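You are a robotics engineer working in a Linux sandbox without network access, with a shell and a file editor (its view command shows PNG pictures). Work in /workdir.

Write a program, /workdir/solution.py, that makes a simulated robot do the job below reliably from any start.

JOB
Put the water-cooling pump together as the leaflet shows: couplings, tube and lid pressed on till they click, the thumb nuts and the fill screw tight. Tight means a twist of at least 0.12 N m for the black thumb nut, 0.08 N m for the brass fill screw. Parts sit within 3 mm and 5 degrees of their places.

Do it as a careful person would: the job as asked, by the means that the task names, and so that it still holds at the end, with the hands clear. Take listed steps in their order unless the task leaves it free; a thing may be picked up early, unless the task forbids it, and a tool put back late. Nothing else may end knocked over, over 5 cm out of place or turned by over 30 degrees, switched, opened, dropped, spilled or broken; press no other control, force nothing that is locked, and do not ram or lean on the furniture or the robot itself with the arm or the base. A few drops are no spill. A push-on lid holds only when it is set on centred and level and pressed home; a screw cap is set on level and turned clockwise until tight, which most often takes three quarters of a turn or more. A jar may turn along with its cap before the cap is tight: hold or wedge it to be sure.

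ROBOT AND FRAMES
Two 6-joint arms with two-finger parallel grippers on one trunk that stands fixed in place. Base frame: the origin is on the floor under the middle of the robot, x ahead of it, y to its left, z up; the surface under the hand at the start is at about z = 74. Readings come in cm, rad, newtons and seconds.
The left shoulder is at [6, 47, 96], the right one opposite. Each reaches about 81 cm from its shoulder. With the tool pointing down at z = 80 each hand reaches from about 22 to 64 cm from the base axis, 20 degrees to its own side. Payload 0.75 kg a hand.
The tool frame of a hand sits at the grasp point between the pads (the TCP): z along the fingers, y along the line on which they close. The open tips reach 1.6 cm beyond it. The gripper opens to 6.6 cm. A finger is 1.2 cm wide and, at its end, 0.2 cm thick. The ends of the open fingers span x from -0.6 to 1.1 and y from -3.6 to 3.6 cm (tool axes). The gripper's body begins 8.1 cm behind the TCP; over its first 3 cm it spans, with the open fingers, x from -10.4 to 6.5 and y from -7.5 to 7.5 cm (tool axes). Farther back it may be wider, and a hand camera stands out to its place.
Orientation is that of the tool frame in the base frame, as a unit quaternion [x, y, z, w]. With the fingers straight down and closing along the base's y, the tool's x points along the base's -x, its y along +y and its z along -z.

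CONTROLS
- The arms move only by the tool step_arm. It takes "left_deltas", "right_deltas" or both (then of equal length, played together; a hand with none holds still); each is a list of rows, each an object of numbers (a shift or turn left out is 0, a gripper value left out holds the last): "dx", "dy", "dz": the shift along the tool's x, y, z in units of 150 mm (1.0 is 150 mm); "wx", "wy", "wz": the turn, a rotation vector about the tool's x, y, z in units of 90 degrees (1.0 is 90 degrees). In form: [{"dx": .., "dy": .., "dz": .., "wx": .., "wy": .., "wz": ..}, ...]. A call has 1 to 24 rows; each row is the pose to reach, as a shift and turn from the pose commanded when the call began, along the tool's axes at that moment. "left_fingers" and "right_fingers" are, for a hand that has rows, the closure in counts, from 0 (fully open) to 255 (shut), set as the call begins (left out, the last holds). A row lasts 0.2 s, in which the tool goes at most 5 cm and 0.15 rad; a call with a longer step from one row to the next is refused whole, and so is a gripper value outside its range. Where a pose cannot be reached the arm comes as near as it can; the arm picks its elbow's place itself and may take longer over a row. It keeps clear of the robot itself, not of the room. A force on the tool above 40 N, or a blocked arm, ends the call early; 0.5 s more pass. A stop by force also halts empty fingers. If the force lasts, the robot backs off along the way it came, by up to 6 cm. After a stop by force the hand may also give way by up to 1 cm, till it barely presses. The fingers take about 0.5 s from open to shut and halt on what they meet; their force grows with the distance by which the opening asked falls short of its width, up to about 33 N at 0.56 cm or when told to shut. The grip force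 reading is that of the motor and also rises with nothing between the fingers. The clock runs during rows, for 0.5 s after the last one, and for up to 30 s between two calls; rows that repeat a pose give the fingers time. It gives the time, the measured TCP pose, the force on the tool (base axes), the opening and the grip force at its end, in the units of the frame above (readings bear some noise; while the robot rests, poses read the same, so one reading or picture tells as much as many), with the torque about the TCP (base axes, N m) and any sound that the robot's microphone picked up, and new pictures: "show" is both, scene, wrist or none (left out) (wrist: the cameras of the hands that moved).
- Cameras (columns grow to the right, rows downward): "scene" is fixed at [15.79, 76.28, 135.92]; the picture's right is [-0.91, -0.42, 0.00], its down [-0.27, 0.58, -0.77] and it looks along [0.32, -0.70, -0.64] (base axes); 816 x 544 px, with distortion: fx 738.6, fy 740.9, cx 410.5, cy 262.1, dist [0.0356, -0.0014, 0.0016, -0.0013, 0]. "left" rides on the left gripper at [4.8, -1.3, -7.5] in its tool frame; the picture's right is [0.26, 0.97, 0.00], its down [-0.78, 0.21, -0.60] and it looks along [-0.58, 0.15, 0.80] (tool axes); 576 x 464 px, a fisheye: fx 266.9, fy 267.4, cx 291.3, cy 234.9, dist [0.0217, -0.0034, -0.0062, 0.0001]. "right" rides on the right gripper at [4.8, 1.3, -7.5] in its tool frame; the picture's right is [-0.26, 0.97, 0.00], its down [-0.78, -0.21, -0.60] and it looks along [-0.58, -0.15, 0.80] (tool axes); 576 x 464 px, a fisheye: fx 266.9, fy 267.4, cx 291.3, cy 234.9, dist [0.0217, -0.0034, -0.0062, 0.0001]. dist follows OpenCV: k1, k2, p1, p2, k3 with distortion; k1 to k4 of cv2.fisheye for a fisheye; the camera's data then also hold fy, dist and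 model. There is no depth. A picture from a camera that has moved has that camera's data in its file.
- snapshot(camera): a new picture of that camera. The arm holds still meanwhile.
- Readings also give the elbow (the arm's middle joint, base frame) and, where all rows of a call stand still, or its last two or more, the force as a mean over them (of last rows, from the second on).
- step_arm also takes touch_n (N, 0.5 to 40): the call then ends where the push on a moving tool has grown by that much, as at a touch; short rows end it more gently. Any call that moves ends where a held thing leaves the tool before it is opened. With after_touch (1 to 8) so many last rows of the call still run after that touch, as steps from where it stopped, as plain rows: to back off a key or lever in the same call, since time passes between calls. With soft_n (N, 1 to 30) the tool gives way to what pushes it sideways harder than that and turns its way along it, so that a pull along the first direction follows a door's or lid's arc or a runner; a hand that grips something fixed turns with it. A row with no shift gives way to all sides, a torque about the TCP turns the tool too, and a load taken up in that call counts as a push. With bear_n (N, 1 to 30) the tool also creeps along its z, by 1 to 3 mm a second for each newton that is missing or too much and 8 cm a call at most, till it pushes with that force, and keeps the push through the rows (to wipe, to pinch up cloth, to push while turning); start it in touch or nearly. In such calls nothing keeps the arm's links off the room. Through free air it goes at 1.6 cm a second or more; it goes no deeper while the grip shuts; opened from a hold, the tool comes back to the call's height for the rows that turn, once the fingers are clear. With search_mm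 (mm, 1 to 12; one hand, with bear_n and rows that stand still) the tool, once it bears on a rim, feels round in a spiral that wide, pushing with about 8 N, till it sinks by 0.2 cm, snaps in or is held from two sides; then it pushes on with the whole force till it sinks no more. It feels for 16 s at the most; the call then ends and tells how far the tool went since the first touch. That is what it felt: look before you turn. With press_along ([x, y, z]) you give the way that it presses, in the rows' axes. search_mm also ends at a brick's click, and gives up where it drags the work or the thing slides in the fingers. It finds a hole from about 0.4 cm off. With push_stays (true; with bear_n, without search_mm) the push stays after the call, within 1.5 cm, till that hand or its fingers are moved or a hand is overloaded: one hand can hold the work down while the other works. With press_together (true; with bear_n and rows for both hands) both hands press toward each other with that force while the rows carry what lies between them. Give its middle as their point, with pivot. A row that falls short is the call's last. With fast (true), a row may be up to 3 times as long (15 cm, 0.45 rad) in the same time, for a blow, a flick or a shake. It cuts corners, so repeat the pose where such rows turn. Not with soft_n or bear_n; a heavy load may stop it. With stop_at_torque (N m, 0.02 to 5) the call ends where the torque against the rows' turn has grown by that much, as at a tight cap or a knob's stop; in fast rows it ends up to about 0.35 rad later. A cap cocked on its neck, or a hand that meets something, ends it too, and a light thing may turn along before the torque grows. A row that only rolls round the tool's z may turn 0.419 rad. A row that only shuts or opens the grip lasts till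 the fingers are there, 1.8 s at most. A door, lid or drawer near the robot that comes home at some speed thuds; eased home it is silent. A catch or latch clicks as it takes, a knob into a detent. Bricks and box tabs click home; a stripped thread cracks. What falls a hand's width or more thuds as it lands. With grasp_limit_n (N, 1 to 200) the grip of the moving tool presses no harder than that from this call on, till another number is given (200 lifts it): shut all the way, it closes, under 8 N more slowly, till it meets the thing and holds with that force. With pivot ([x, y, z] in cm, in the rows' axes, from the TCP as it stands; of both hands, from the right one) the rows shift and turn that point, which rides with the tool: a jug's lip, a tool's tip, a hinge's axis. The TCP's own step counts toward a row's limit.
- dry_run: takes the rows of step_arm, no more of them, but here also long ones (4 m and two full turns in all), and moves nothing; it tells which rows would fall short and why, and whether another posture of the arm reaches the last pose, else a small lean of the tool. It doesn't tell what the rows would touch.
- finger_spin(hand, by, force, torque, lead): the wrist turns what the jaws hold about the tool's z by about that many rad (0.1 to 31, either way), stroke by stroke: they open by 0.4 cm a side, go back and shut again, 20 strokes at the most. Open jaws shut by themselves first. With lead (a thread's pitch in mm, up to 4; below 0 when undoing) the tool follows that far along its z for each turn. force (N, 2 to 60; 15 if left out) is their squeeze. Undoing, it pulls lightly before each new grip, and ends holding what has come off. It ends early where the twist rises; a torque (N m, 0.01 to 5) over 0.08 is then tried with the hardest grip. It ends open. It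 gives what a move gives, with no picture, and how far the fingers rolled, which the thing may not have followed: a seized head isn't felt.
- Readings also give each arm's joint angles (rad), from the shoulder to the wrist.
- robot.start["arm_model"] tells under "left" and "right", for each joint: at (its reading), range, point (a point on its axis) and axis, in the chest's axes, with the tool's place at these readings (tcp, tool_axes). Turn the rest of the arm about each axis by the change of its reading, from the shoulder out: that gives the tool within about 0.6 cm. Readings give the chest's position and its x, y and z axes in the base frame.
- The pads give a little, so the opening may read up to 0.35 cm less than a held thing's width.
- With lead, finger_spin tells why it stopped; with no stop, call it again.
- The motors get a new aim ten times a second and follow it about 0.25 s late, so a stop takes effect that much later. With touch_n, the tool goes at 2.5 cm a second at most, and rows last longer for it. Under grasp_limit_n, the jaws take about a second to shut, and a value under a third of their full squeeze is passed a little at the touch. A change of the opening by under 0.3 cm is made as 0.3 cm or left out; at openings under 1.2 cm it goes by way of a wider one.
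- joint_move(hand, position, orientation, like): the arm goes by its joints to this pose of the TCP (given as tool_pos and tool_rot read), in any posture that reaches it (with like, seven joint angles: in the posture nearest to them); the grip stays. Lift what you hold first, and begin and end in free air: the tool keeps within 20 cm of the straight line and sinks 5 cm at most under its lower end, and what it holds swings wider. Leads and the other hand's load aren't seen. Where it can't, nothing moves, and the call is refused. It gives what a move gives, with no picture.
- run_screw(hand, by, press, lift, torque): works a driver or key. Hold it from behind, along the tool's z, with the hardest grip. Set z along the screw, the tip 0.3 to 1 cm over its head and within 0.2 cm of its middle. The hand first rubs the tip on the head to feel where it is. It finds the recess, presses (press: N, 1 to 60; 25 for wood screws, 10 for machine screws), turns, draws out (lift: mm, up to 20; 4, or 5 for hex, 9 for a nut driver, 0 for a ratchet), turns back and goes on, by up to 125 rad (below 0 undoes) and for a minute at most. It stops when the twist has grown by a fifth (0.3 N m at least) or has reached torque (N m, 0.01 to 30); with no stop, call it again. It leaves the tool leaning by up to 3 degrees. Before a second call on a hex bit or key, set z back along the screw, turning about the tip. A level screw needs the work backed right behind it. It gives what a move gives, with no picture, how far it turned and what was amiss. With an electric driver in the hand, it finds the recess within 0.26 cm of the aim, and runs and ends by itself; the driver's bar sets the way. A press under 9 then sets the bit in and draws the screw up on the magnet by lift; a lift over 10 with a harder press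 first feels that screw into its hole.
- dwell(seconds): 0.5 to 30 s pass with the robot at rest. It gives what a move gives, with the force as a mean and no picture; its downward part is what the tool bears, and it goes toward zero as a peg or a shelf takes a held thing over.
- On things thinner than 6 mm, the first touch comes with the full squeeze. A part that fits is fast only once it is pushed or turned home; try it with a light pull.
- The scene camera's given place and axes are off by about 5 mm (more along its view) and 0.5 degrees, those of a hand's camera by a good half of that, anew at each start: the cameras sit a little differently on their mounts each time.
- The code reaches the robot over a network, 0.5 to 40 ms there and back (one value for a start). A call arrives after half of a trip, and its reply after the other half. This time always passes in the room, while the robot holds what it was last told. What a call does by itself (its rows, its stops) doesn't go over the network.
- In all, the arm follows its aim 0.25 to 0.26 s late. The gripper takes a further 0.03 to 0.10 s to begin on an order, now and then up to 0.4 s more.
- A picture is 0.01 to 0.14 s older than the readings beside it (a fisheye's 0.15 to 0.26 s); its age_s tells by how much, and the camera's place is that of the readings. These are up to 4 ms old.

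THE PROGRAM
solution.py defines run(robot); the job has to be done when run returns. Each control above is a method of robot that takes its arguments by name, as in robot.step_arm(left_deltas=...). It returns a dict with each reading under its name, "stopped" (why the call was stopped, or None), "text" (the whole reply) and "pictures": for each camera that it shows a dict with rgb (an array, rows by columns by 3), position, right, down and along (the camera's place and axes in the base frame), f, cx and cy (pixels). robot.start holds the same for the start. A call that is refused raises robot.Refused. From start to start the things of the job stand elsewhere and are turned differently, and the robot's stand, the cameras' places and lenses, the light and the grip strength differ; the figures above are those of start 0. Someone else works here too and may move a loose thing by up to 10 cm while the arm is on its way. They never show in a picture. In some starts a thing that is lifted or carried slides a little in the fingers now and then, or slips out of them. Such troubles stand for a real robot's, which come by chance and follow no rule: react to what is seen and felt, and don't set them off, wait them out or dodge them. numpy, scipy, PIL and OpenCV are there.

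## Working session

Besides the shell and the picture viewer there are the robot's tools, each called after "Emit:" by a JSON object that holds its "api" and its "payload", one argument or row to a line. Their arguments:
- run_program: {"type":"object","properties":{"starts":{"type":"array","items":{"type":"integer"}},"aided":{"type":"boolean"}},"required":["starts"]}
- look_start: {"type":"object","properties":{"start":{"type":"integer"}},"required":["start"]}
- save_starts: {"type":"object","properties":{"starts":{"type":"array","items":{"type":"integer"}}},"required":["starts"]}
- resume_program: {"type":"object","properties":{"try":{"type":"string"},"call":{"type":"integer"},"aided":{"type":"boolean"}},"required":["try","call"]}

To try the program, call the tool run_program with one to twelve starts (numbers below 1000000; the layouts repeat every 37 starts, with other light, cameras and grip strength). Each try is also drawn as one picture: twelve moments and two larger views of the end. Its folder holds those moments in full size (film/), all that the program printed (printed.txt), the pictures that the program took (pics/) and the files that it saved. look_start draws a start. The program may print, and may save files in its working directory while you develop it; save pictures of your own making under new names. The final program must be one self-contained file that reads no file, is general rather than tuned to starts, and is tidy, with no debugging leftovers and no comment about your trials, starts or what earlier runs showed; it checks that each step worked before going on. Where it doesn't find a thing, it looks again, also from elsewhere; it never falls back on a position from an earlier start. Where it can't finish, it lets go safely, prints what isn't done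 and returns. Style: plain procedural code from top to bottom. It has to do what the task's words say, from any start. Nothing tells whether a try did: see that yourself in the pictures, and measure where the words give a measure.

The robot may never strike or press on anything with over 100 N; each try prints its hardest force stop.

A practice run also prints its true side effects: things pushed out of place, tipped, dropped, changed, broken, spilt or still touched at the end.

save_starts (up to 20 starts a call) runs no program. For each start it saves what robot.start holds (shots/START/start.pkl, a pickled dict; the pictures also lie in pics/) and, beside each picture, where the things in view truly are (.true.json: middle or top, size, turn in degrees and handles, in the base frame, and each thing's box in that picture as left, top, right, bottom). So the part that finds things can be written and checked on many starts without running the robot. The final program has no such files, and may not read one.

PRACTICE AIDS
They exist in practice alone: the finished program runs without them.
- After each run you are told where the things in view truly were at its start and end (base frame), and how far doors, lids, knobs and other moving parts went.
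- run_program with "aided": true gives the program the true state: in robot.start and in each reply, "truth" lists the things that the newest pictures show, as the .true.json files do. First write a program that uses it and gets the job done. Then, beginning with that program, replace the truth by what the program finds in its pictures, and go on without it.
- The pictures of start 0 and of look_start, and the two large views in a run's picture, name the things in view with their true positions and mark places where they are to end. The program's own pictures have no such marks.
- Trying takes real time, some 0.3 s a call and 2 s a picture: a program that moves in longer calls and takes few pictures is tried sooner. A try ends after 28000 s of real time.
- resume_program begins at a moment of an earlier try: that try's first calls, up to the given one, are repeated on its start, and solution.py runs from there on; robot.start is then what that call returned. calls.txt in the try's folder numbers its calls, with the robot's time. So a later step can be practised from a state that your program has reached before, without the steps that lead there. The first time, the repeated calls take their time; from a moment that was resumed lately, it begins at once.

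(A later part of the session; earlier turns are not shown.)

```bash
cd /workdir; cat hx.py; cat solution.py; cat ed.py
```

```text
"""Dev harness: runs src/ with logging, truth comparisons and checkpoints."""
import glob,pickle,sys,time,os,traceback
SRC=os.environ.get('SRC','/workdir/src')
for f in sorted(glob.glob(SRC+'/[a-y]_*.py')): exec(compile(open(f).read(),f,'exec'))
np.set_printoptions(suppress=True,precision=2,linewidth=200)
N=[0];TRUTH={'all':[],'now':[]};LOOKLOG=[];MOVELOG=[];OUT=[None];LAST={}
KIND={'pump body':'body','orange impeller':'impeller','red seal ring':'ring','white pump top':'top','blue strainer':'strainer','black thumb nut':'nut','chrome hose coupling':'coupling','clear reservoir tube':'tube','black reservoir lid':'lid','brass fill screw':'screw','fitting holder':'fitting holder','seal holder':'seal holder'}
def log(*a):
    if OUT[0] is None: OUT[0]=open('log.txt','a')
    print(f"{N[0]:4d}",*[round(float(x),2) if isinstance(x,(float,np.floating)) else x for x in a],file=OUT[0],flush=True)
note=log
_print=print
def print(*a,**k):
    if 'file' in k: return _print(*a,**k)
    log('PRINT',*a);LAST.setdefault('msgs',[]).append(f"{N[0]} "+' '.join(map(str,a)))
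_call=call
def call(control,**a):
    N[0]+=1;r=_call(control,**a);LAST['r']=r;LAST['t']=r.get('t',LAST.get('t'))
    if r.get('truth') and control=='snapshot':
        TRUTH['now']=r['truth']
        for t in r['truth']:
            if t['name']=='pump body': TRUTH['b']=t
    extra=[l for l in r['text'].split('\n') if l and not l.startswith(('t:','left_','right_','chest','left joints','right joints','truth','stops so far'))]
    if control=='step_arm' and (extra or r['stopped']) and not any('torque grew' in x for x in extra): log('  >',[x[:200] for x in extra] or r['stopped'])
    if control=='step_arm':
        h='left' if 'left_deltas' in a else 'right';MOVELOG.append((N[0],h,ARM[h]['q'].copy(),ARM[h]['force'].copy(),ARM[h]['width'],ARM[h]['held']))
    return r
def pose_of(name): return THINGS[name] if name in THINGS else THINGS['body']@frame(MOUNTED[name])
def truth_of(name):
    C=[t for t in TRUTH['now'] if KIND.get(t['name'])==kind(name)]
    return min(C,key=lambda t:norm(np.array(t['centre'])-middle(name,pose_of(name)))) if C else None
def seen(tag,name,*a):
    fresh=LAST['r'].get('pictures');off=at(inv(THINGS['body']),pose_of(name)[:3,3])-SEATS[name]
    if not fresh and tag in SNAP and TRUTH['now']: call('snapshot',camera=STATE['busy']);fresh=True
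    t=truth_of(name) if fresh else None;s=''
    if t and 'b' in TRUTH:
        b=TRUTH['b'];B=frame(b['centre'][:2]+[74],spin(b['yaw']*DEG));p=at(inv(B),t['centre'][:2]+[t['foot_top_z'][0]])-SEATS[name]
        e=tool(STATE['busy'])[:3,:3].T@THINGS['body'][:3,:3]@(off-p)
        s=f"TRUE {p} tilt {t['tilt']} yaw {t['yaw']-b['yaw']:.0f} ERR {e} {STATE['busy']}"
    log(tag,name,off,*a,s)
SNAP=set()
def draw(pic,items,z=2,gamma=.7):
    im=(255*(pic['rgb'][...,::-1]/255.)**gamma).astype(np.uint8)
    im=cv2.resize(im,None,fx=z,fy=z,interpolation=cv2.INTER_CUBIC)
    for k,(sh,T) in enumerate(items):
        e=edges(pic,sh,T,[it for j,it in enumerate(items) if j!=k])
        for u in e['pixels']: cv2.circle(im,tuple(((u+.5)*z-.5).round().astype(int)),1 if z>2 else 0,(255,0,255) if k==0 else (0,255,255),-1)
    return im
def show(pic,*names):
    for d in LOOKLOG[::-1]:
        if d['n']==pic['n']: d.update(after={k:v.copy() for k,v in THINGS.items()},names=names);break
_look=look
def look(h):
    pic=_look(h);a=ARM[h];pic['n']=N[0];shot=LAST['r']['pictures'][h]
    os.makedirs('raw',exist_ok=True);cv2.imwrite(f'raw/{N[0]:04d}.png',shot['rgb'][:390,:,::-1],[cv2.IMWRITE_PNG_COMPRESSION,1])
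    LOOKLOG.append(dict(n=N[0],hand=h,shot={k:v for k,v in shot.items() if k!='rgb'},T=pic['T'],q=a['q'].copy(),tool=tool(h),w=a['width'],held=a['held'],gain=a['gain'],grip=a.get('grip'),taken=a.get('taken'),things={k:v.copy() for k,v in THINGS.items()},mounted=dict(MOUNTED),truth=LAST['r'].get('truth')))
    return pic
def state(): return (ARM,THINGS,MOUNTED,LAST_SEEN,OBSTACLES,FAILED,N,TRUTH,TURNED)
def save_logs(): pickle.dump((LOOKLOG,MOVELOG),open('logs.pkl','wb'))
def mark(name):
    log('=====',name,'t',LAST['t'],'cpu',time.process_time());os.makedirs('ck',exist_ok=True)
    pickle.dump((state(),{k:v for k,v in STATE.items() if k!='robot'}),open(f"ck/{N[0]}_{LAST['t']:.1f}_{ARM['left']['q'].sum()+ARM['right']['q'].sum():.3f}.pkl",'wb'));save_logs()
def restore(f):
    old,st=pickle.load(open(f,'rb'));STATE.update(st)
    for a,b in zip(state(),old): a.clear();a.update(b) if isinstance(a,dict) else a.extend(b)
def resume(robot):
    STATE['robot']=robot;s=robot.start;LAST['t']=s['t'];LAST['r']=s
    for f in sorted(glob.glob('/workdir/runs/*/ck/*.pkl'),key=lambda f:abs(float(os.path.basename(f).split('_')[1])-s['t']))[:20]:
        restore(f)
        if all(norm(forward(h,ARM[h]['q'])[:3,3]-s[h+'_tool_pos'])<.1 for h in HANDS): log('resumed',f);return
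    raise SystemExit('no checkpoint')
def main(robot,upto=None):
    try:
        if robot.start['t']>0: resume(robot);assemble();finish()
        else: run(robot)
    except Exception: log('CRASH',traceback.format_exc());_print(traceback.format_exc()[-400:])
    save_logs();log('END t',LAST['t'],'cpu',time.process_time())
    _print(len(MOUNTED),'mounted;',len(LAST.get('msgs',[]))-1,'mishaps')
def raw(run,n,after=True):
    if LAST.get('run')!=run:
        LAST['run']=run;LAST['looks']=pickle.load(open(f'/workdir/runs/{run}/logs.pkl','rb'))[0]
        restore(max(glob.glob(f'/workdir/runs/{run}/ck/*.pkl'),key=lambda f:int(os.path.basename(f).split('_')[0])))
    d=min(LAST['looks'],key=lambda d:abs(d['n']-n));rgb=cv2.imread(f"/workdir/runs/{run}/raw/{d['n']:04d}.png")[...,::-1]
    pic=prepare({**d['shot'],'rgb':rgb},d['gain']);pic.update(T=d['T'],hand=d['hand'],q=d['q'],n=d['n']);hide_fingers(pic,d['tool'],d['w'])
    THINGS.clear();THINGS.update(d.get('after',d['things']) if after else d['things']);MOUNTED.clear();MOUNTED.update(d['mounted'])
    ARM[d['hand']].update(q=d['q'],width=d['w'],held=d['held'],grip=d['grip'],taken=d['taken']);return pic,d
import sys; sys.path.insert(0,'/workdir')
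import hx
def run(robot):
    hx.SNAP.update(('sunk','stroke','clicked','released','squeezed'))
    todo=['impeller','ring','top','coupling 1','coupling 2','nut 1']
    hx.undone=lambda:[n for n in todo if n not in hx.MOUNTED or n in hx.TURNED]
    ins=hx.insert
    a=hx.np.random.RandomState(int(robot.start['left_tool_pos'][0]*100)).rand()*6.28
    hx.insert=lambda n,h,l,nudge: ins(n,h,l,(.33*hx.np.cos(a),.33*hx.np.sin(a)) if n=='ring' else nudge)
    hx.main(robot)
import re
def sub(f,a,b):
    f='/workdir/src/'+f;s=open(f).read();assert s.count(a)==1,(f,a,s.count(a));open(f,'w').write(s.replace(a,b))
def swap(f,name,new):
    f='/workdir/src/'+f;s=open(f).read();i=s.index('\ndef %s('%name)+1;m=re.search(r'\n\n\n|\n\Z',s[i:]);open(f,'w').write(s[:i]+new.strip('\n')+s[i+m.start():])
```

```bash
cd /workdir; cat src/a_geom.py src/b_models.py src/c_vision.py
```

```text
import contextlib
import functools
import itertools
import re
import time

import cv2
import numpy as np
from scipy.spatial.transform import Rotation

cv2.setNumThreads(1)

X, Y, Z = np.eye(3)
DEG = np.pi / 180


# ---------------------------------------------------------------- geometry

def norm(v):
    return float(np.linalg.norm(v))


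def unit(v):
    return v / (np.linalg.norm(v, axis=-1, keepdims=True) + 1e-12)


def rot(w):
    return cv2.Rodrigues(np.asarray(w, float))[0]


def rotvec(R):
    return Rotation.from_matrix(R).as_rotvec()


def frame(p=(0, 0, 0), R=None):
    T = np.eye(4)
    T[:3, 3] = p
    if R is not None:
        T[:3, :3] = R
    return T


def inv(T):
    return frame(-T[:3, :3].T @ T[:3, 3], T[:3, :3].T)


def at(T, points):
    return np.asarray(points, float) @ T[:3, :3].T + T[:3, 3]


def shifted(T, d):
    return frame(T[:3, 3] + d, T[:3, :3])


def twisted(T, twist, centre):
    """T turned by twist[3:] about centre, then shifted by twist[:3]."""
    R = rot(twist[3:])
    return frame(centre + twist[:3] + R @ (T[:3, 3] - centre), R @ T[:3, :3])


def gap(A, B):
    """Shift and turn that lead from pose A to pose B."""
    return np.r_[B[:3, 3] - A[:3, 3], rotvec(B[:3, :3] @ A[:3, :3].T)]


def align(a, b):
    """The smallest rotation that turns direction a into b."""
    axis = np.cross(a, b)
    if norm(axis) < 1e-9 and a @ b < 0:
        return rot(unit(np.cross(a, X if abs(a[0]) < 0.9 else Y)) * np.pi)
    return rot(unit(axis) * np.arctan2(norm(axis), a @ b))


def heading(v):
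    return float(np.arctan2(v[1], v[0]))


def way(angle):
    return np.array([np.cos(angle), np.sin(angle), 0.0])


def wrap(angle):
    return (angle + np.pi) % (2 * np.pi) - np.pi


def angle_between(a, b):
    return float(np.arctan2(norm(np.cross(a, b)), a @ b))


# ---------------------------------------------------------------- the parts (cm, z up, foot at z = 0)

MAT, BESIDE_MAT = np.array([[100.0, 140, 117], [169, 157, 134]])
# Colour facing up, colour facing sideways, and how much of the brightness is mere reflection.
LOOKS = {
    "black": (52, 53, 55, 22, 29, 25, 0),
    "hole": (32, 33, 33, 28, 31, 30, 0),
    "pit": (88, 89, 87, 88, 89, 87, 0),
    "white": (203, 204, 201, 125, 137, 128, 0),
    "steel": (175, 175, 175, 100, 140, 117, 0.5),
    "bright": (175, 175, 175, 45, 45, 45, 0),
    "chrome": (160, 161, 160, 105, 130, 115, 1),
    "brass": (175, 140, 58, 80, 86, 31, 0.6),
    "orange": (202, 129, 64, 100, 60, 19, 0),
    "brown": (79, 43, 14, 79, 43, 14, 0),
    "red": (158, 58, 54, 106, 38, 37, 0),
    "blue": (62, 104, 173, 30, 58, 95, 0),
    "mesh": (66, 88, 88, 58, 79, 80, 0),
    "clear": (126, 148, 146, 110, 138, 128, 0.3),
    "pink": (168, 120, 131, 95, 60, 67, 0),
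}


def box(length, width, z0, z1, look):
    half = np.array([length / 2, width / 2, 0])
    return {"low": -half + z0 * Z, "high": half + z1 * Z, "look": look}


def drum(diameter, z0, z1, look, xy=(0, 0), bore=0.0):
    return {"r": diameter / 2, "bore": bore / 2, "z": (z0, z1), "xy": np.array(xy, float), "look": look}


def spot(diameter, z, look, xy=(0, 0)):
    return drum(diameter, z, z, look, xy)


STUDS = [(6.1, 1.9), (-6.1, -1.9), (6.1, -1.9), (-6.1, 1.9)]
PORTS = [(3.0, 1.5), (3.0, -1.5)]
WELL = (-1.8, 0.0)
SHAPES = {
    "body": [box(15.92, 8.7, 0.52, 0.53, "steel"), box(14, 5.6, 0.53, 4.05, "black"),
             drum(4.13, 4.05, 4.48, "bright", WELL, 3.53)] + [drum(0.45, 4.05, 6.9, "chrome", xy) for xy in STUDS],
    "top": [box(14, 5.6, 0, 2.19, "white"), drum(3.77, 2.19, 3.2, "white", WELL), spot(1.67, 3.201, "pit", WELL),
            drum(3.9, 2.39, 2.67, "red", WELL)] + [spot(0.62, 2.191, "hole", xy) for xy in STUDS]
           + [spot(1.08, 2.191, "pit", xy) for xy in PORTS],
    "impeller": [drum(2.79, 0, 1.35, "black"), drum(3.43, 1.35, 2.33, "orange"), spot(1.14, 2.331, "brown")],
    "ring": [drum(4.93, 0, 0.37, "red", bore=4.18)],
    "nut": [drum(1.56, 0, 1.39, "black")],
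    "coupling": [drum(0.92, 0, 0.81, "chrome"), drum(1.71, 0.81, 2.07, "chrome"), drum(1.01, 2.07, 3.5, "chrome"),
                 spot(0.73, 3.501, "hole")],
    "strainer": [drum(1.6, 0, 1.26, "blue"), drum(1.55, 1.26, 5.0, "mesh"), drum(1.6, 5.0, 5.52, "blue")],
    "tube": [drum(4.86, 0, 1.23, "black", bore=4.03), drum(4.6, 1.23, 9.02, "clear", bore=4.3)],
    "lid": [drum(3.7, 0, 0.82, "black", bore=1.31), drum(4.9, 0.82, 2.08, "black", bore=1.31)],
    "screw": [drum(1.15, 0, 0.8, "brass"), drum(2.12, 0.8, 2.0, "brass")],
    "seal holder": [box(6.8, 6.8, 0, 0.4, "pink"), box(1.6, 6.8, 0.4, 1.28, "pink"), drum(1.6, 1.28, 1.8, "pink")],
    "fitting holder": [box(19, 4, 0, 0.36, "pink")] + [
        drum(outer, 0.36, 1.31, "pink", (x, 0), inner)
        for x, outer, inner in ((-7.27, 1.92, 1.05), (-2.42, 1.92, 1.09), (2.43, 2.54, 1.72), (7.27, 2.13, 1.29))],
}

# The finger on the tool's +y side, with y counted from its pad.
FINGER_LINES = [((0.835, 0, 1.6), (-0.13, 0, 1.6), 8, 0.12, 0.85),
                ((-0.13, 0, 1.6), (-2.396, 0.61, -4.8), 16, 0.03, 0.7),
                ((0.835, 0.23, 1.6), (1.828, 2.21, -3.2), 16, 0.03, 0.7)]
FINGER_BODIES = [[(0.835, 0, 1.6), (-0.13, 0, 1.6), (0.835, 0.23, 1.6), (-0.13, 0.23, 1.6), (1.9, 0.5, -3.4),
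                  (1.9, 2.25, -3.3), (-2.36, 0.61, -4.8), (-2.36, 2.6, -4.8)],
                 [(x, y, z) for y in (0.6, 2.6) for x, z in ((1.9, -3.4), (2.65, -4.0), (2.85, -4.8), (1, -5))],
                 [(x, y, z) for y in (0.6, 3.0) for x, z in ((2.4, -5.2), (2.4, -7.5), (-2.3, -7.5), (-2.3, -4.8))]]

# Per joint: the sag under gravity, the lag from friction, errors too small to correct (rad), and N cm per rad.
SAG = np.array([0, 7.5, -4.5, 0, 3, 0]) / 1000
FRICTION = np.array([5.5, 12, 8.5, 4, 4, 4.5]) / 1000
SLACK = np.array([0.8, 1.2, 1.8, 2, 2, 4]) / 1000
STIFFNESS = np.array([60, 265, 227, 10, 37, 10]) * 100.0

# ---------------------------------------------------------------- pictures

OPPONENT = np.array([[0.33, 0.34, 0.33], [1.2, -1.2, 0.0], [-0.6, -0.6, 1.2]], np.float32)


def hues(rgb):
    """Brightness, and the logarithms of red and of blue against green."""
    level = np.log(rgb.astype(np.float32) + 8)
    return rgb[..., 1], level[..., 0] - level[..., 1], level[..., 2] - level[..., 1]


def balance(rgb):
    """The gains that give the green mat its usual colour, or None where too little of it shows."""
    coarse = rgb[:385:3, ::3]
    light, red, blue = hues(coarse)
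    green = (red + blue < -0.33) & (np.abs(red - blue + 0.15) < 0.4) & (light > 70)
    return MAT / np.median(coarse[green], 0) if green.sum() > 600 else None


def prepare(shot, gain):
    """A camera's reply with its pose, its balanced colours and their gradients."""
    pic = {key: shot[key] for key in ("f", "fy", "cx", "cy", "dist")}
    axes = np.array([shot["right"], shot["down"], shot["along"]]).T
    pic["T"] = frame(shot["position"], Rotation.from_matrix(axes).as_matrix())
    raw = cv2.GaussianBlur(shot["rgb"][:390].astype(np.float32), (0, 0), 0.8)
    smooth = raw * gain.astype(np.float32)
    glare = np.clip((raw.min(2, keepdims=True) - 200) / 30, 0, 1) * (raw.max(2, keepdims=True) > 248)
    smooth += glare * (smooth.max(2, keepdims=True) - smooth)
    pic["rgb"] = np.clip(smooth, 0, 255).astype(np.uint8)
    colour = smooth @ OPPONENT.T
    colour[..., 1:] = cv2.GaussianBlur(colour[..., 1:], (0, 0), 0.7)
    pic["dx"] = cv2.Sobel(colour, cv2.CV_32F, 1, 0, scale=8).astype(np.int16)
    pic["dy"] = cv2.Sobel(colour, cv2.CV_32F, 0, 1, scale=8).astype(np.int16)
    rows, cols = np.indices(raw.shape[:2])
    radius = np.hypot(cols - pic["cx"], rows - pic["cy"])
    lit = radius < np.percentile(radius[cv2.GaussianBlur(raw.max(2), (0, 0), 2) > 9], 99.5) - 6
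    lit[:3] = lit[385:] = lit[:, :3] = lit[:, -3:] = False
    pic["free"] = lit.astype(np.uint8)
    return pic


def fisheye(k, angle):
    """How much the lens stretches an angle from its axis."""
    t = angle * angle
    return 1 + t * (k[0] + t * (k[1] + t * (k[2] + t * k[3])))


def project(pic, points):
    v = (np.asarray(points, float) - pic["T"][:3, 3]) @ pic["T"][:3, :3]
    r = np.hypot(v[..., 0], v[..., 1]) + 1e-9
    angle = np.minimum(np.arctan2(r, v[..., 2]), 1.45)
    return v[..., :2] * (angle * fisheye(pic["dist"], angle) / r)[..., None] * [pic["f"], pic["fy"]] + [pic["cx"], pic["cy"]]


def rays(pic, pixels):
    """Unit directions, in the base frame, of these pixels."""
    xy = (np.asarray(pixels, float) - [pic["cx"], pic["cy"]]) / [pic["f"], pic["fy"]]
    angle = r = np.linalg.norm(xy, axis=-1, keepdims=True) + 1e-9
    for _ in range(5):
        angle = r / fisheye(pic["dist"], angle)
    return np.concatenate([xy / r * np.sin(angle), np.cos(angle)], -1) @ pic["T"][:3, :3].T


def on_level(pic, pixels, z):
    d, eye = rays(pic, pixels), pic["T"][:3, 3]
    return eye + d * ((z - eye[2]) / np.minimum(d[..., 2:], -0.02))


def sample(image, pixels, mode=cv2.INTER_LINEAR):
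    grid = np.asarray(pixels, np.float32)
    grid = grid.reshape(-1, grid.shape[-2] if grid.ndim > 2 else 1, 2)
    out = cv2.remap(image, grid, None, mode, borderValue=0)
    return out.reshape(np.shape(pixels)[:-1] + image.shape[2:])


def is_free(pic, pixels):
    return sample(pic["free"], pixels, cv2.INTER_NEAREST) > 0


# ---------------------------------------------------------------- models against pictures

def cast(shape, eye, d):
    """Distance, solid and outward normal where rays from eye first meet a shape (own axes)."""
    depth, which, normal = np.full(len(d), np.inf), np.full(len(d), -1), np.zeros((len(d), 3))
    d = np.where(np.abs(d) < 1e-9, 1e-9, d)
    flat = d[:, 0] ** 2 + d[:, 1] ** 2

    def keep(t, ok, index, normal_of):
        hit = np.flatnonzero(ok & (t < depth) & (t > 0))
        if len(hit):
            depth[hit], which[hit], normal[hit] = t[hit], index, normal_of(hit)

    for i, s in enumerate(shape):
        if "low" in s:
            a, b = (s["low"] - eye) / d, (s["high"] - eye) / d
            near = np.minimum(a, b)
            t, side = near.max(1), near.argmax(1)
            keep(t, t < np.maximum(a, b).min(1), i, lambda h: -np.eye(3)[side[h]] * np.sign(d[h]))
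            continue
        o = eye[:2] - s["xy"]
        z0, z1 = s["z"]
        along = d[:, :2] @ o
        for radius, sign in ((s["r"], -1), (s["bore"], 1)):
            if radius and z1 > z0:
                disc = along ** 2 - flat * (o @ o - radius ** 2)
                t = (-along + sign * np.sqrt(np.maximum(disc, 0))) / flat
                z = eye[2] + t * d[:, 2]
                keep(t, (disc > 0) & (z >= z0) & (z <= z1), i,
                     lambda h: np.c_[-sign * (o + t[h, None] * d[h, :2]) / radius, np.zeros(len(h))])
        if eye[2] > z1 or eye[2] < z0:
            up = eye[2] > z1
            t = ((z1 if up else z0) - eye[2]) / d[:, 2]
            r2 = o @ o + 2 * t * along + t * t * flat
            keep(t, (r2 <= s["r"] ** 2) & (r2 >= s["bore"] ** 2), i, lambda h: Z if up else -Z)
    return depth, which, normal


def outline(shape, eye, step):
    """Points and tangents along every rim, corner and silhouette line of a shape."""
    points, tangents = [], []

    def line(a, b):
        n = int(np.clip(norm(b - a) / step, 2, 40))
        points.append(a + np.outer((np.arange(n) + 0.5) / n, b - a))
        tangents.append(np.tile(unit(b - a), (n, 1)))

    for s in shape:
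        if "low" in s:
            ends = np.array([s["low"], s["high"]])
            for axis in range(3):
                for i, j in ((0, 0), (0, 1), (1, 0), (1, 1)):
                    a = ends[0].copy()
                    a[(axis + 1) % 3], a[(axis + 2) % 3] = ends[i, (axis + 1) % 3], ends[j, (axis + 2) % 3]
                    b = a.copy()
                    b[axis] = ends[1, axis]
                    line(a, b)
            continue
        z0, z1 = s["z"]
        for radius in (s["r"], s["bore"]):
            for z in {z0, z1} if radius else ():
                n = int(np.clip(2 * np.pi * radius / step, 10, 90))
                t = np.arange(n) * 2 * np.pi / n
                c, n_sin = np.cos(t), np.sin(t)
                points.append(np.c_[s["xy"][0] + radius * c, s["xy"][1] + radius * n_sin, np.full(n, z)])
                tangents.append(np.c_[-n_sin, c, np.zeros(n)])
        o = eye[:2] - s["xy"]
        if norm(o) > s["r"] and z1 - z0 > 0.25:
            for sign in (-1, 1):
                xy = s["xy"] + s["r"] * way(heading(o) + sign * np.arccos(s["r"] / norm(o)))[:2]
                line(np.r_[xy, z0], np.r_[xy, z1])
    return np.vstack(points), np.vstack(tangents)


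def paint(eye, d, things):
    """Distance, thing, expected colour and glossiness along rays through (shape, pose) things."""
    depth, owner = np.full(len(d), np.inf), np.full(len(d), -1)
    colour, gloss = np.tile(MAT, (len(d), 1)), np.zeros(len(d))
    if "mat" in STATE and len(d):
        colour[on_mat(eye + d * ((TABLE - eye[2]) / np.minimum(d[:, 2:], -0.02))) <= 0] = BESIDE_MAT
    for k, (shape, T) in enumerate(things):
        t, which, normal = cast(shape, at(inv(T), eye), d @ T[:3, :3])
        hit = np.flatnonzero(t < depth)
        looks = np.array([LOOKS[s["look"]] for s in shape])[which[hit]]
        up = np.clip(normal[hit] @ T[2, :3], 0, 1)[:, None]
        colour[hit] = looks[:, :3] * up + looks[:, 3:6] * (1 - up)
        depth[hit], owner[hit], gloss[hit] = t[hit], k, looks[:, 6]
    return depth, owner, colour, gloss


def edges(pic, shape, T, others=(), spacing=3.0):
    """The model's edge points that this picture should show, with the colour step across each."""
    if callable(shape):
        return shape(pic, T)
    eye = pic["T"][:3, 3]
    local, tangent = outline(shape, at(inv(T), eye), spacing * norm(T[:3, 3] - eye) / pic["f"])
    points = at(T, local)
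    pixels = project(pic, points)
    inside = is_free(pic, pixels)
    total = len(points)
    local, points, pixels, tangent = local[inside], points[inside], pixels[inside], tangent[inside]
    distance = np.linalg.norm(points - eye, axis=1)
    d = unit(points - eye)
    across = unit(np.cross(d, tangent @ T[:3, :3].T)) / pic["f"]
    probes = np.vstack([unit(d + k * across) for k in (0.05, -0.05, 1.2, -1.2)])
    depth, owner, colour, gloss = (v.reshape((4, len(d)) + v.shape[1:])
                                   for v in paint(eye, probes, [(shape, T), *others]))
    seen = ((owner[:2] == 0) & (np.abs(depth[:2] - distance) < 0.03 + 0.012 * distance)).any(0)
    seen &= depth[:2].min(0) > distance - 0.03 - 0.012 * distance
    step = (colour[2] - colour[3]) @ OPPONENT.T
    contrast = np.linalg.norm(step, axis=1)
    seen &= (contrast > 9) & (np.abs(colour[0] - colour[1]).sum(1) > 8)
    normal = project(pic, eye + d + across) - pixels
    along = project(pic, points + 0.01 * tangent @ T[:3, :3].T) - pixels
    perp = unit(along[:, ::-1] * [1, -1])
    normal = perp * np.sign((perp * normal).sum(1, keepdims=True))
    found = {"local": local, "pixels": pixels, "normal": normal, "step": unit(step),
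             "contrast": contrast, "gloss": np.maximum(gloss[2:].max(0), colour[2:].max((0, 2)) < 60)}
    found = {key: v[seen] for key, v in found.items()}
    found["inside"] = inside.sum() / total
    return found


def response(pic, e, pixels):
    """How well the gradient at pixels (edge point by candidate) agrees with each expected step."""
    dx, dy = sample(pic["dx"], pixels) / np.float32(64), sample(pic["dy"], pixels) / np.float32(64)
    nx, ny = e["normal"][:, 0, None, None], e["normal"][:, 1, None, None]
    g, sideways = dx * nx + dy * ny, dx * ny - dy * nx
    step, gloss = e["step"][:, None, :], e["gloss"][:, None]
    match = (g * step).sum(2)
    match += gloss * (np.abs(g[..., 0]) * np.maximum(np.abs(step[..., 0]), 0.5) - g[..., 0] * step[..., 0])
    return match - 0.5 * np.linalg.norm(sideways, axis=2)


def agreement(e, match):
    return np.clip(match / (1.0 + 0.035 * e["contrast"][:, None]), 0, 1)


def slide(pic, shape, T, reach, others=()):
    """The best score of the model within reach pixels of T, and T swung about the camera to it."""
    e = edges(pic, shape, T, others, spacing=4.0)
    if len(e["local"]) < 10:
        return 0.0, T
    e = {key: v[::1 + len(e["local"]) // 160] for key, v in e.items() if key != "inside"}
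    ticks = np.arange(-reach, reach + 0.1, 1.5)
    shifts = np.stack(np.meshgrid(ticks, ticks), -1).reshape(-1, 2)
    score = agreement(e, response(pic, e, e["pixels"][:, None] + shifts)).mean(0)
    best = np.argmax(score - 0.03 * (shifts ** 2).sum(1) / reach ** 2)
    middle = e["pixels"].mean(0)
    swing = align(rays(pic, middle), rays(pic, middle + shifts[best]))
    eye, centre = pic["T"][:3, 3], at(T, e["local"].mean(0))
    return float(score[best]), shifted(T, eye + swing @ (centre - eye) - centre)


def measure(pic, e, T, reach):
    """Offsets along each edge point's normal to the edge that the picture shows, with weights."""
    pixels = project(pic, at(T, e["local"]))
    ticks = np.arange(-reach - 0.5, reach + 0.51, 0.5)
    match = response(pic, e, pixels[:, None] + ticks[:, None] * e["normal"][:, None])
    peak = (match[:, 1:-1] >= match[:, :-2]) & (match[:, 1:-1] > match[:, 2:])
    enough = 2.0 + 0.08 * e["contrast"][:, None]
    rank = np.where(peak, np.tanh(match[:, 1:-1] / enough), -1) * (1 - 0.35 * (ticks[1:-1] / reach) ** 2)
    k, i = np.arange(len(pixels)), rank.argmax(1) + 1
    a, b, c = match[k, i - 1], match[k, i], match[k, i + 1]
    offset = ticks[i] + 0.25 * np.clip((a - c) / np.minimum(a - 2 * b + c, -1e-6), -1, 1)
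    weight = agreement(e, b[:, None])[:, 0] ** 2 * peak[k, i - 1]
    return pixels, offset, weight


def fit(pic, shape, T, prior, others=(), reaches=(6, 3, 2)):
    """Pose of a shape from its edges. prior: pose, centre and covariance of shift and turn.

    Returns the pose, a score from 0 to 1, the number of edge points and the pose's covariance.
    """
    T0, centre0, cov = prior
    middle = at(inv(T0), centre0)
    stiffness = np.linalg.inv(cov)
    H = stiffness
    for reach in reaches:
        e = edges(pic, shape, T, others)
        if len(e["local"]) < 10:
            return T, 0.0, 0, cov
        for _ in range(3):
            pixels, offset, weight = measure(pic, e, T, reach)
            points, centre = at(T, e["local"]), at(T, middle)
            slope = np.stack([((project(pic, points + 0.01 * a) - pixels) * e["normal"]).sum(1) / 0.01
                              for a in (X, Y, Z)], 1)
            J = np.c_[slope, np.cross(points - centre, slope)]
            back = np.r_[centre0 - centre, rotvec(T0[:3, :3] @ T[:3, :3].T)]
            weight *= min(1.0, 60 / (weight.sum() + 1e-6)) / 0.6 ** 2
            twist = np.zeros(6)
            for scale in (0.7 * reach, 0.4 * reach, 0.3 * reach):
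                w = weight / (1 + ((offset - J @ twist) / scale) ** 2) ** 2
                H = (J.T * w) @ J + stiffness
                twist = np.linalg.solve(H, (J.T * w) @ offset + stiffness @ back)
            T = twisted(T, twist, centre)
    _, offset, weight = measure(pic, e, T, 2)
    score = float(np.mean(np.sqrt(weight) * np.clip(1.75 - np.abs(offset), 0, 1)))
    return T, score, len(offset), np.linalg.inv(H)


def finger_edges(width):
    """The outline of both finger tips at this opening, as a model in the tool frame."""
    def model(pic, T):
        local, tangent, inner = [], [], []
        for side in (1, -1):
            mirror, out = np.array([1, side, 1]), np.array([0, width / 2, 0])
            for a, b, count, start, end in FINGER_LINES:
                a, b = (np.array(a) + out) * mirror, (np.array(b) + out) * mirror
                local += list(a + np.outer(np.linspace(start, end, count), b - a))
                tangent += [unit(b - a)] * count
                inner += [(np.array([0, 0.5, -1]) + out) * mirror] * count
        local, n = np.array(local), len(local)
        pixels = project(pic, at(T, local))
        normal = unit((project(pic, at(T, local + 0.01 * np.array(tangent))) - pixels)[:, ::-1] * [1, -1])
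        normal *= np.sign(((pixels - project(pic, at(T, inner))) * normal).sum(1, keepdims=True))
        return {"local": local, "pixels": pixels, "normal": normal, "step": np.tile(X, (n, 1)),
                "contrast": np.full(n, 80.0), "gloss": np.zeros(n), "inside": 1.0}
    return model


def hull_mask(pic, points, grow):
    """The pixels covered by the convex body with these corners."""
    points = np.asarray(points, float)
    k = np.linspace(0, 1, 6)[:, None, None, None]
    dense = (points[:, None] * k + points[None] * (1 - k)).reshape(-1, 3)
    mask = np.zeros(pic["free"].shape, np.uint8)
    hull = cv2.convexHull(np.round(project(pic, dense)).astype(np.int32))
    cv2.fillConvexPoly(mask, hull, 1)
    if grow:
        cv2.polylines(mask, [hull], True, 1, 2 * grow)
    return mask > 0


def hide_fingers(pic, tool, width):
    for side in (1, -1):
        for piece, grow in zip(FINGER_BODIES, (3, 6, 6)):
            corners = (np.array(piece) + [0, width / 2, 0]) * [1, side, 1]
            pic["free"][hull_mask(pic, at(tool, corners), grow)] = 0
```

```bash
cd /workdir; cat src/d_arm.py src/e_move.py src/f_see.py
```

```text
# ---------------------------------------------------------------- arm models

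HANDS = ("left", "right")
JOINTS = [0, 1, 3, 4, 5, 6]
ARM = {}


def other(hand):
    return HANDS[1 - HANDS.index(hand)]


def spin(angle):
    c, s = np.cos(angle), np.sin(angle)
    return np.array([[c, -s, 0], [s, c, 0], [0, 0, 1]])


def nod(angle):
    c, s = np.cos(angle), np.sin(angle)
    return np.array([[c, 0, s], [0, 1, 0], [-s, 0, c]])


def pointing(yaw, pitch=0.0):
    """Fingers down with the camera looking along yaw; pitch lifts the fingertips that way."""
    return spin(yaw) @ nod(np.pi - pitch)


def read_arm_model(start, hand):
    model = start["arm_model"][hand]
    points = np.array(model["point"])[JOINTS] + start["chest position"]
    upper, sign = points[2] - points[1], np.sign(model["axis"][0][2])
    signs = np.array([sign, 1, 1, sign, 1, sign])
    ARM[hand] = {
        "shoulder": points[1], "signs": signs, "range": np.sort(np.array(model["range"])[JOINTS] * signs[:, None]),
        "links": (norm(upper), norm(points[4] - points[2]),
                  norm(np.array(model["tcp"]) + start["chest position"] - points[4])),
        "crank": angle_between(upper, Z) * np.sign(upper @ way(sign * model["at"][0])) - model["at"][1],
        "zero": np.zeros(6), "held": None, "gain": np.ones(3)}


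def forward(hand, q):
    arm = ARM[hand]
    base = spin(q[0])
    forearm = base @ nod(q[1] + q[2])
    R = forearm @ spin(q[3]) @ nod(q[4]) @ spin(q[5])
    upper = base @ nod(q[1] + arm["crank"])[:, 2]
    return frame(arm["shoulder"] + np.array([upper, forearm[:, 2], R[:, 2]]).T @ arm["links"], R)


def backward(hand, T):
    """Joint angles for a tool pose, elbow up and wrist bent down; stretched where it is too far."""
    arm = ARM[hand]
    a, b, c = arm["links"]
    wrist = T[:3, 3] - c * T[:3, 2] - arm["shoulder"]
    span = norm(wrist)
    bend = np.arccos(np.clip((span ** 2 - a * a - b * b) / (2 * a * b), -1, 1))
    upper = np.arccos(wrist[2] / span) - np.arctan2(b * np.sin(bend), a + b * np.cos(bend))
    R = (spin(heading(wrist)) @ nod(upper + bend)).T @ T[:3, :3]
    return np.array([heading(wrist), upper - arm["crank"], bend + arm["crank"], np.arctan2(R[1, 2], R[0, 2]),
                     np.arccos(np.clip(R[2, 2], -1, 1)), np.arctan2(R[2, 1], -R[2, 0])])


def jacobian(hand, q):
    T = forward(hand, q)
    return np.array([gap(T, forward(hand, q + 1e-4 * e)) / 1e-4 for e in np.eye(6)]).T


def joints_for(hand, T, margin=0.03):
    """The motor angles that truly put the tool at T, or None where that is out of reach."""
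    true = backward(hand, T)
    q = true - ARM[hand]["zero"]
    low, high = ARM[hand]["range"].T
    within = (q > low + margin).all() and (q < high - margin).all()
    return q if within and 0.4 < q[2] < 2.7 and true[2] > 0.25 and q[4] > 0.15 and abs(q[3]) < 2 else None


def tool(hand):
    """Where the tool truly is, by the last reading."""
    return forward(hand, ARM[hand]["q"] + ARM[hand]["zero"])


def radial(hand, p):
    return heading(p - ARM[hand]["shoulder"])


def stretch(hand, p):
    return norm((p - ARM[hand]["shoulder"])[:2])


def adjust(sightings, poses, hands):
    """Finds the motors' zero errors, the cameras' mounts and the poses of things on the table.

    A sighting is (hand, motor angles, key of the thing, its pose in the camera's frame, information).
    """
    keys = sorted({s[2] for s in sightings})
    start = {h: 12 * i for i, h in enumerate(hands)}
    start.update({k: 12 * len(hands) + 3 * i for i, k in enumerate(keys)})
    x = np.zeros(12 * len(hands) + 3 * len(keys))
    spread = np.r_[[0.03, 0.012, 0.012, 0.04, 0.04, 0.04, 0.025, 0.02, 0.035, 0.004, 0.004, 0.004] * len(hands),
                   [5, 5, 0.5] * len(keys)]
    for h in hands:
        x[start[h]:start[h] + 6] = ARM[h]["zero"]

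    def mount(h, v):
        return twisted(ARM[h]["seen mount"], v, np.zeros(3))

    def thing(k, v):
        return twisted(poses[k], np.r_[v[:2], 0, 0, 0, v[2]], poses[k][:3, 3])

    def miss(s, v):
        camera = forward(s[0], s[1] + v[:6]) @ mount(s[0], v[6:12])
        return gap(s[3], inv(camera) @ thing(s[2], v[12:]))

    for robust in (30, 10, 4, 3, 3):
        H, g = np.diag(spread ** -2.0), -x / spread ** 2
        for s in sightings:
            index = np.r_[start[s[0]] + np.arange(12), start[s[2]] + np.arange(3)]
            r = miss(s, x[index])
            J = np.array([miss(s, x[index] + 1e-5 * e) - r for e in np.eye(15)]).T / 1e-5
            W = s[4] / (1 + r @ s[4] @ r / robust ** 2)
            H[np.ix_(index, index)] += J.T @ W @ J
            g[index] -= J.T @ W @ r
        x += np.linalg.solve(H, g)
    for h in hands:
        ARM[h]["zero"] = x[start[h]:start[h] + 6]
        ARM[h]["mount"] = mount(h, x[start[h] + 6:start[h] + 12])
    return {k: thing(k, x[start[k]:start[k] + 3]) for k in keys}


def sighting(pic, key, T, cov):
    """What a fit tells about a thing's pose, in the frame of the camera."""
    turn = np.kron(np.eye(2), pic["T"][:3, :3].T)
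    seen = inv(pic["T"]) @ T
    wobble = np.vstack([np.cross(np.eye(3), seen[:3, 3]).T, np.eye(3)]) * 0.002
    cov = turn @ cov @ turn.T + wobble @ wobble.T + np.diag([0.03, 0.03, 0.03, 0.002, 0.002, 0.002]) ** 2
    return pic["hand"], pic["q"], key, seen, np.linalg.inv(cov)


# ---------------------------------------------------------------- moving the arms

STATE = {"clicked": False}


class Mishap(Exception):
    """A step did not go as planned."""


def read(reply):
    for hand in HANDS:
        if hand + "_tool_pos" in reply:
            arm = ARM[hand]
            turn = Rotation.from_quat(reply[hand + "_tool_rot"]).as_matrix()
            arm["q"] = backward(hand, frame(reply[hand + "_tool_pos"], turn))
            arm["width"] = reply[hand + "_gripper_width"]
            arm["force"] = np.array(reply[hand + "_wrist_force"])
            if arm["held"]:
                THINGS[arm["held"]] = tool(hand) @ arm["grip"]


def call(control, **args):
    try:
        reply = getattr(STATE["robot"], control)(**args)
    except STATE["robot"].Refused as refusal:
        raise Mishap("the robot refused a call: %s" % refusal) from None
    read(reply)
    STATE["clicked"] |= bool(re.search(r"heard:.*(snap|click)", reply["text"]))
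    return reply


def row(base, T):
    d = inv(base) @ T
    values = np.r_[d[:3, 3] / 15, rotvec(d[:3, :3]) / (90 * DEG)]
    return dict(zip(("dx", "dy", "dz", "wx", "wy", "wz"), map(float, values)))


def play(hand, aims, **options):
    """Sends a list of motor aims as rows. Returns the last reply."""
    arm, last, poses = ARM[hand], forward(hand, ARM[hand]["aim"]), []
    for aim in aims:
        T = forward(hand, aim)
        step = gap(last, T)
        parts = int(max(norm(step[:3]) / 4.5, norm(step[3:]) / 0.14)) + 1
        poses += [twisted(last, step * (k + 1) / parts, last[:3, 3]) for k in range(parts)]
        last = T
    show = options.pop("show", "none")
    for first in range(0, len(poses), 24):
        base, chunk = forward(hand, arm["aim"]), poses[first:first + 24]
        reply = call("step_arm", **{hand + "_deltas": [row(base, T) for T in chunk]},
                     show=show if first + 24 >= len(poses) else "none", **options)
        arm["aim"] = backward(hand, chunk[-1])
        short = re.search(r"short by ([\d.]+) cm", reply["text"])
        if short and float(short[1]) < 1.5 and not reply["stopped"]:
            arm["aim"] = arm["q"] - SAG
        elif short or reply["stopped"]:
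            arm["aim"] = arm["q"].copy()
            raise Mishap(reply["stopped"] or "a pose is out of reach")
    return reply


def between(hand, A, B, share, arc):
    """A pose on the way from A to B: on the straight line, or on the arc that the joints make."""
    T = forward(hand, (1 - share) * backward(hand, A) + share * backward(hand, B))
    return T if arc else frame((1 - share) * A[:3, 3] + share * B[:3, 3], T[:3, :3])


def move(hand, T, pace=3.0, free=True, arc=False, **options):
    """Takes the tool to T, aiming each joint beyond its goal by what friction holds back."""
    arm, start = ARM[hand], tool(hand)
    turn = np.abs(backward(hand, T) - backward(hand, start)).max()
    length = max(norm(gap(start, T)[:3]) / pace, turn / (0.05 * pace), 0.1)
    times = np.linspace(0, 1, int(np.ceil(length * 1.4 + 0.8)) + 1)[1:]
    settled, side, aims = arm["q"].copy(), np.zeros(6), []
    for s in 0.6 * np.sin(times * np.pi / 2) + 0.4 * times * (2 - times):
        q = backward(hand, between(hand, start, T, s, arc)) - arm["zero"]
        moves = np.abs(q - settled) > SLACK
        side, settled = np.where(moves, np.sign(q - settled), side), np.where(moves, q, settled)
        aims.append(q - SAG + side * FRICTION)
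    reply = play(hand, aims + [aims[-1], q - SAG if free else aims[-1]], **options)
    if free:
        arm["aim"] += np.clip(arm["q"] - q, -0.02, 0.02) * np.where(side, 0.5, 0.2)
    return reply


def pressing(hand, T, force):
    """The motor aims with which the tool, stopped at T, pushes straight down with this force."""
    q = backward(hand, T)
    extra = -force * jacobian(hand, q)[2] / STIFFNESS
    return q - ARM[hand]["zero"] - SAG + extra + np.sign(extra) * FRICTION * [0, 1, 1, 0, 0, 0]

# ---------------------------------------------------------------- the things on the table

TABLE = 74.0
THINGS = {}
MOUNTED = {}
TURNED = {}
LAST_SEEN = {}


def kind(name):
    return name.rstrip("0123456789 ")


def raised(shape, offset):
    return [{**s, "low": s["low"] + offset, "high": s["high"] + offset} if "low" in s else
            {**s, "xy": s["xy"] + offset[:2], "z": (s["z"][0] + offset[2], s["z"][1] + offset[2])} for s in shape]


def shape_of(name):
    """A thing's solids; the body's include every part that is mounted on it."""
    parts = MOUNTED.items() if name == "body" else ()
    return SHAPES[kind(name)] + [s for part, seat in parts for s in raised(SHAPES[kind(part)], seat)]


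def bounds(shape):
    """Middle and radius of a ball around a shape."""
    low = np.min([s["low"] if "low" in s else np.r_[s["xy"] - s["r"], s["z"][0]] for s in shape], 0)
    high = np.max([s["high"] if "low" in s else np.r_[s["xy"] + s["r"], s["z"][1]] for s in shape], 0)
    return (low + high) / 2, norm(high - low) / 2


def middle(name, T=None):
    return at(THINGS[name] if T is None else T, bounds(shape_of(name))[0])


def forget(name):
    LAST_SEEN[name] = THINGS.pop(name)
    for arm in ARM.values():
        if arm["held"] == name:
            arm["held"] = None


def around(T, centre, sideways, height, tilt, turn):
    return T, centre, np.diag([sideways, sideways, height, tilt, tilt, turn]) ** 2


def neighbours(pic, name, T):
    """The other things that overlap this one in the picture."""
    eye, near = pic["T"][:3, 3], []

    def cone(thing, pose):
        ray = middle(thing, pose) - eye
        return ray, np.arcsin(min(1.0, bounds(shape_of(thing))[1] / norm(ray)))

    ray, size = cone(name, T)
    for thing, pose in THINGS.items():
        other_ray, other_size = cone(thing, pose)
        if thing != name and angle_between(ray, other_ray) < size + other_size:
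            near.append((shape_of(thing), pose))
    return near


def develop(hand, shot):
    gain = balance(shot["rgb"])
    if gain is not None:
        ARM[hand]["gain"] = gain
    return prepare(shot, ARM[hand]["gain"])


def look(hand):
    """A picture from the hand's camera, placed by the calibrated arm, with the fingers blanked."""
    arm = ARM[hand]
    time.sleep(0.5)  # a picture is older than the readings beside it, so the arm has to be at rest
    pic = develop(hand, call("snapshot", camera=hand)["pictures"][hand])
    pic.update(hand=hand, q=arm["q"], T=tool(hand) @ arm["mount"])
    hide_fingers(pic, tool(hand), arm["width"])
    return pic


def in_view(hand, T, points):
    """Which points the hand's camera would see, past the open fingers, with the tool at T."""
    camera = {**ARM[hand]["camera"], "T": T @ ARM[hand]["mount"]}
    return is_free(camera, project(camera, points))


def find_mount(hand, shot):
    """Where the camera sits on the hand, from the open fingertips in its picture."""
    pic, T, model = develop(hand, shot), forward(hand, ARM[hand]["q"]), finger_edges(ARM[hand]["width"])
    prior = around(T, pic["T"][:3, 3], 0.25, 0.25, 0.005, 0.005)
    T, score, _, _ = fit(pic, model, slide(pic, model, T, 20)[1], prior, reaches=(8, 4, 2))
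    hide_fingers(pic, T, ARM[hand]["width"])
    pic["free"] = cv2.erode(pic["free"], np.ones((21, 21), np.uint8))
    ARM[hand]["camera"] = {key: pic[key] for key in ("f", "fy", "cx", "cy", "dist", "free")}
    coarse = np.indices(pic["free"].shape)[::-1, ::2, ::2].transpose(1, 2, 0) + 0.5
    ARM[hand]["camera"]["rays"] = rays({**pic, "T": frame()}, coarse)
    return score, inv(T) @ pic["T"]


def refit(pic, name, T, spread, reach=0):
    """Pose, score, edge count and covariance of a thing that is about at T."""
    shape, near = shape_of(name), neighbours(pic, name, T)
    prior = around(T, middle(name, T), *spread)
    if reach:
        T = slide(pic, shape, T, reach, near)[1]
    return fit(pic, shape, T, prior, near)
```

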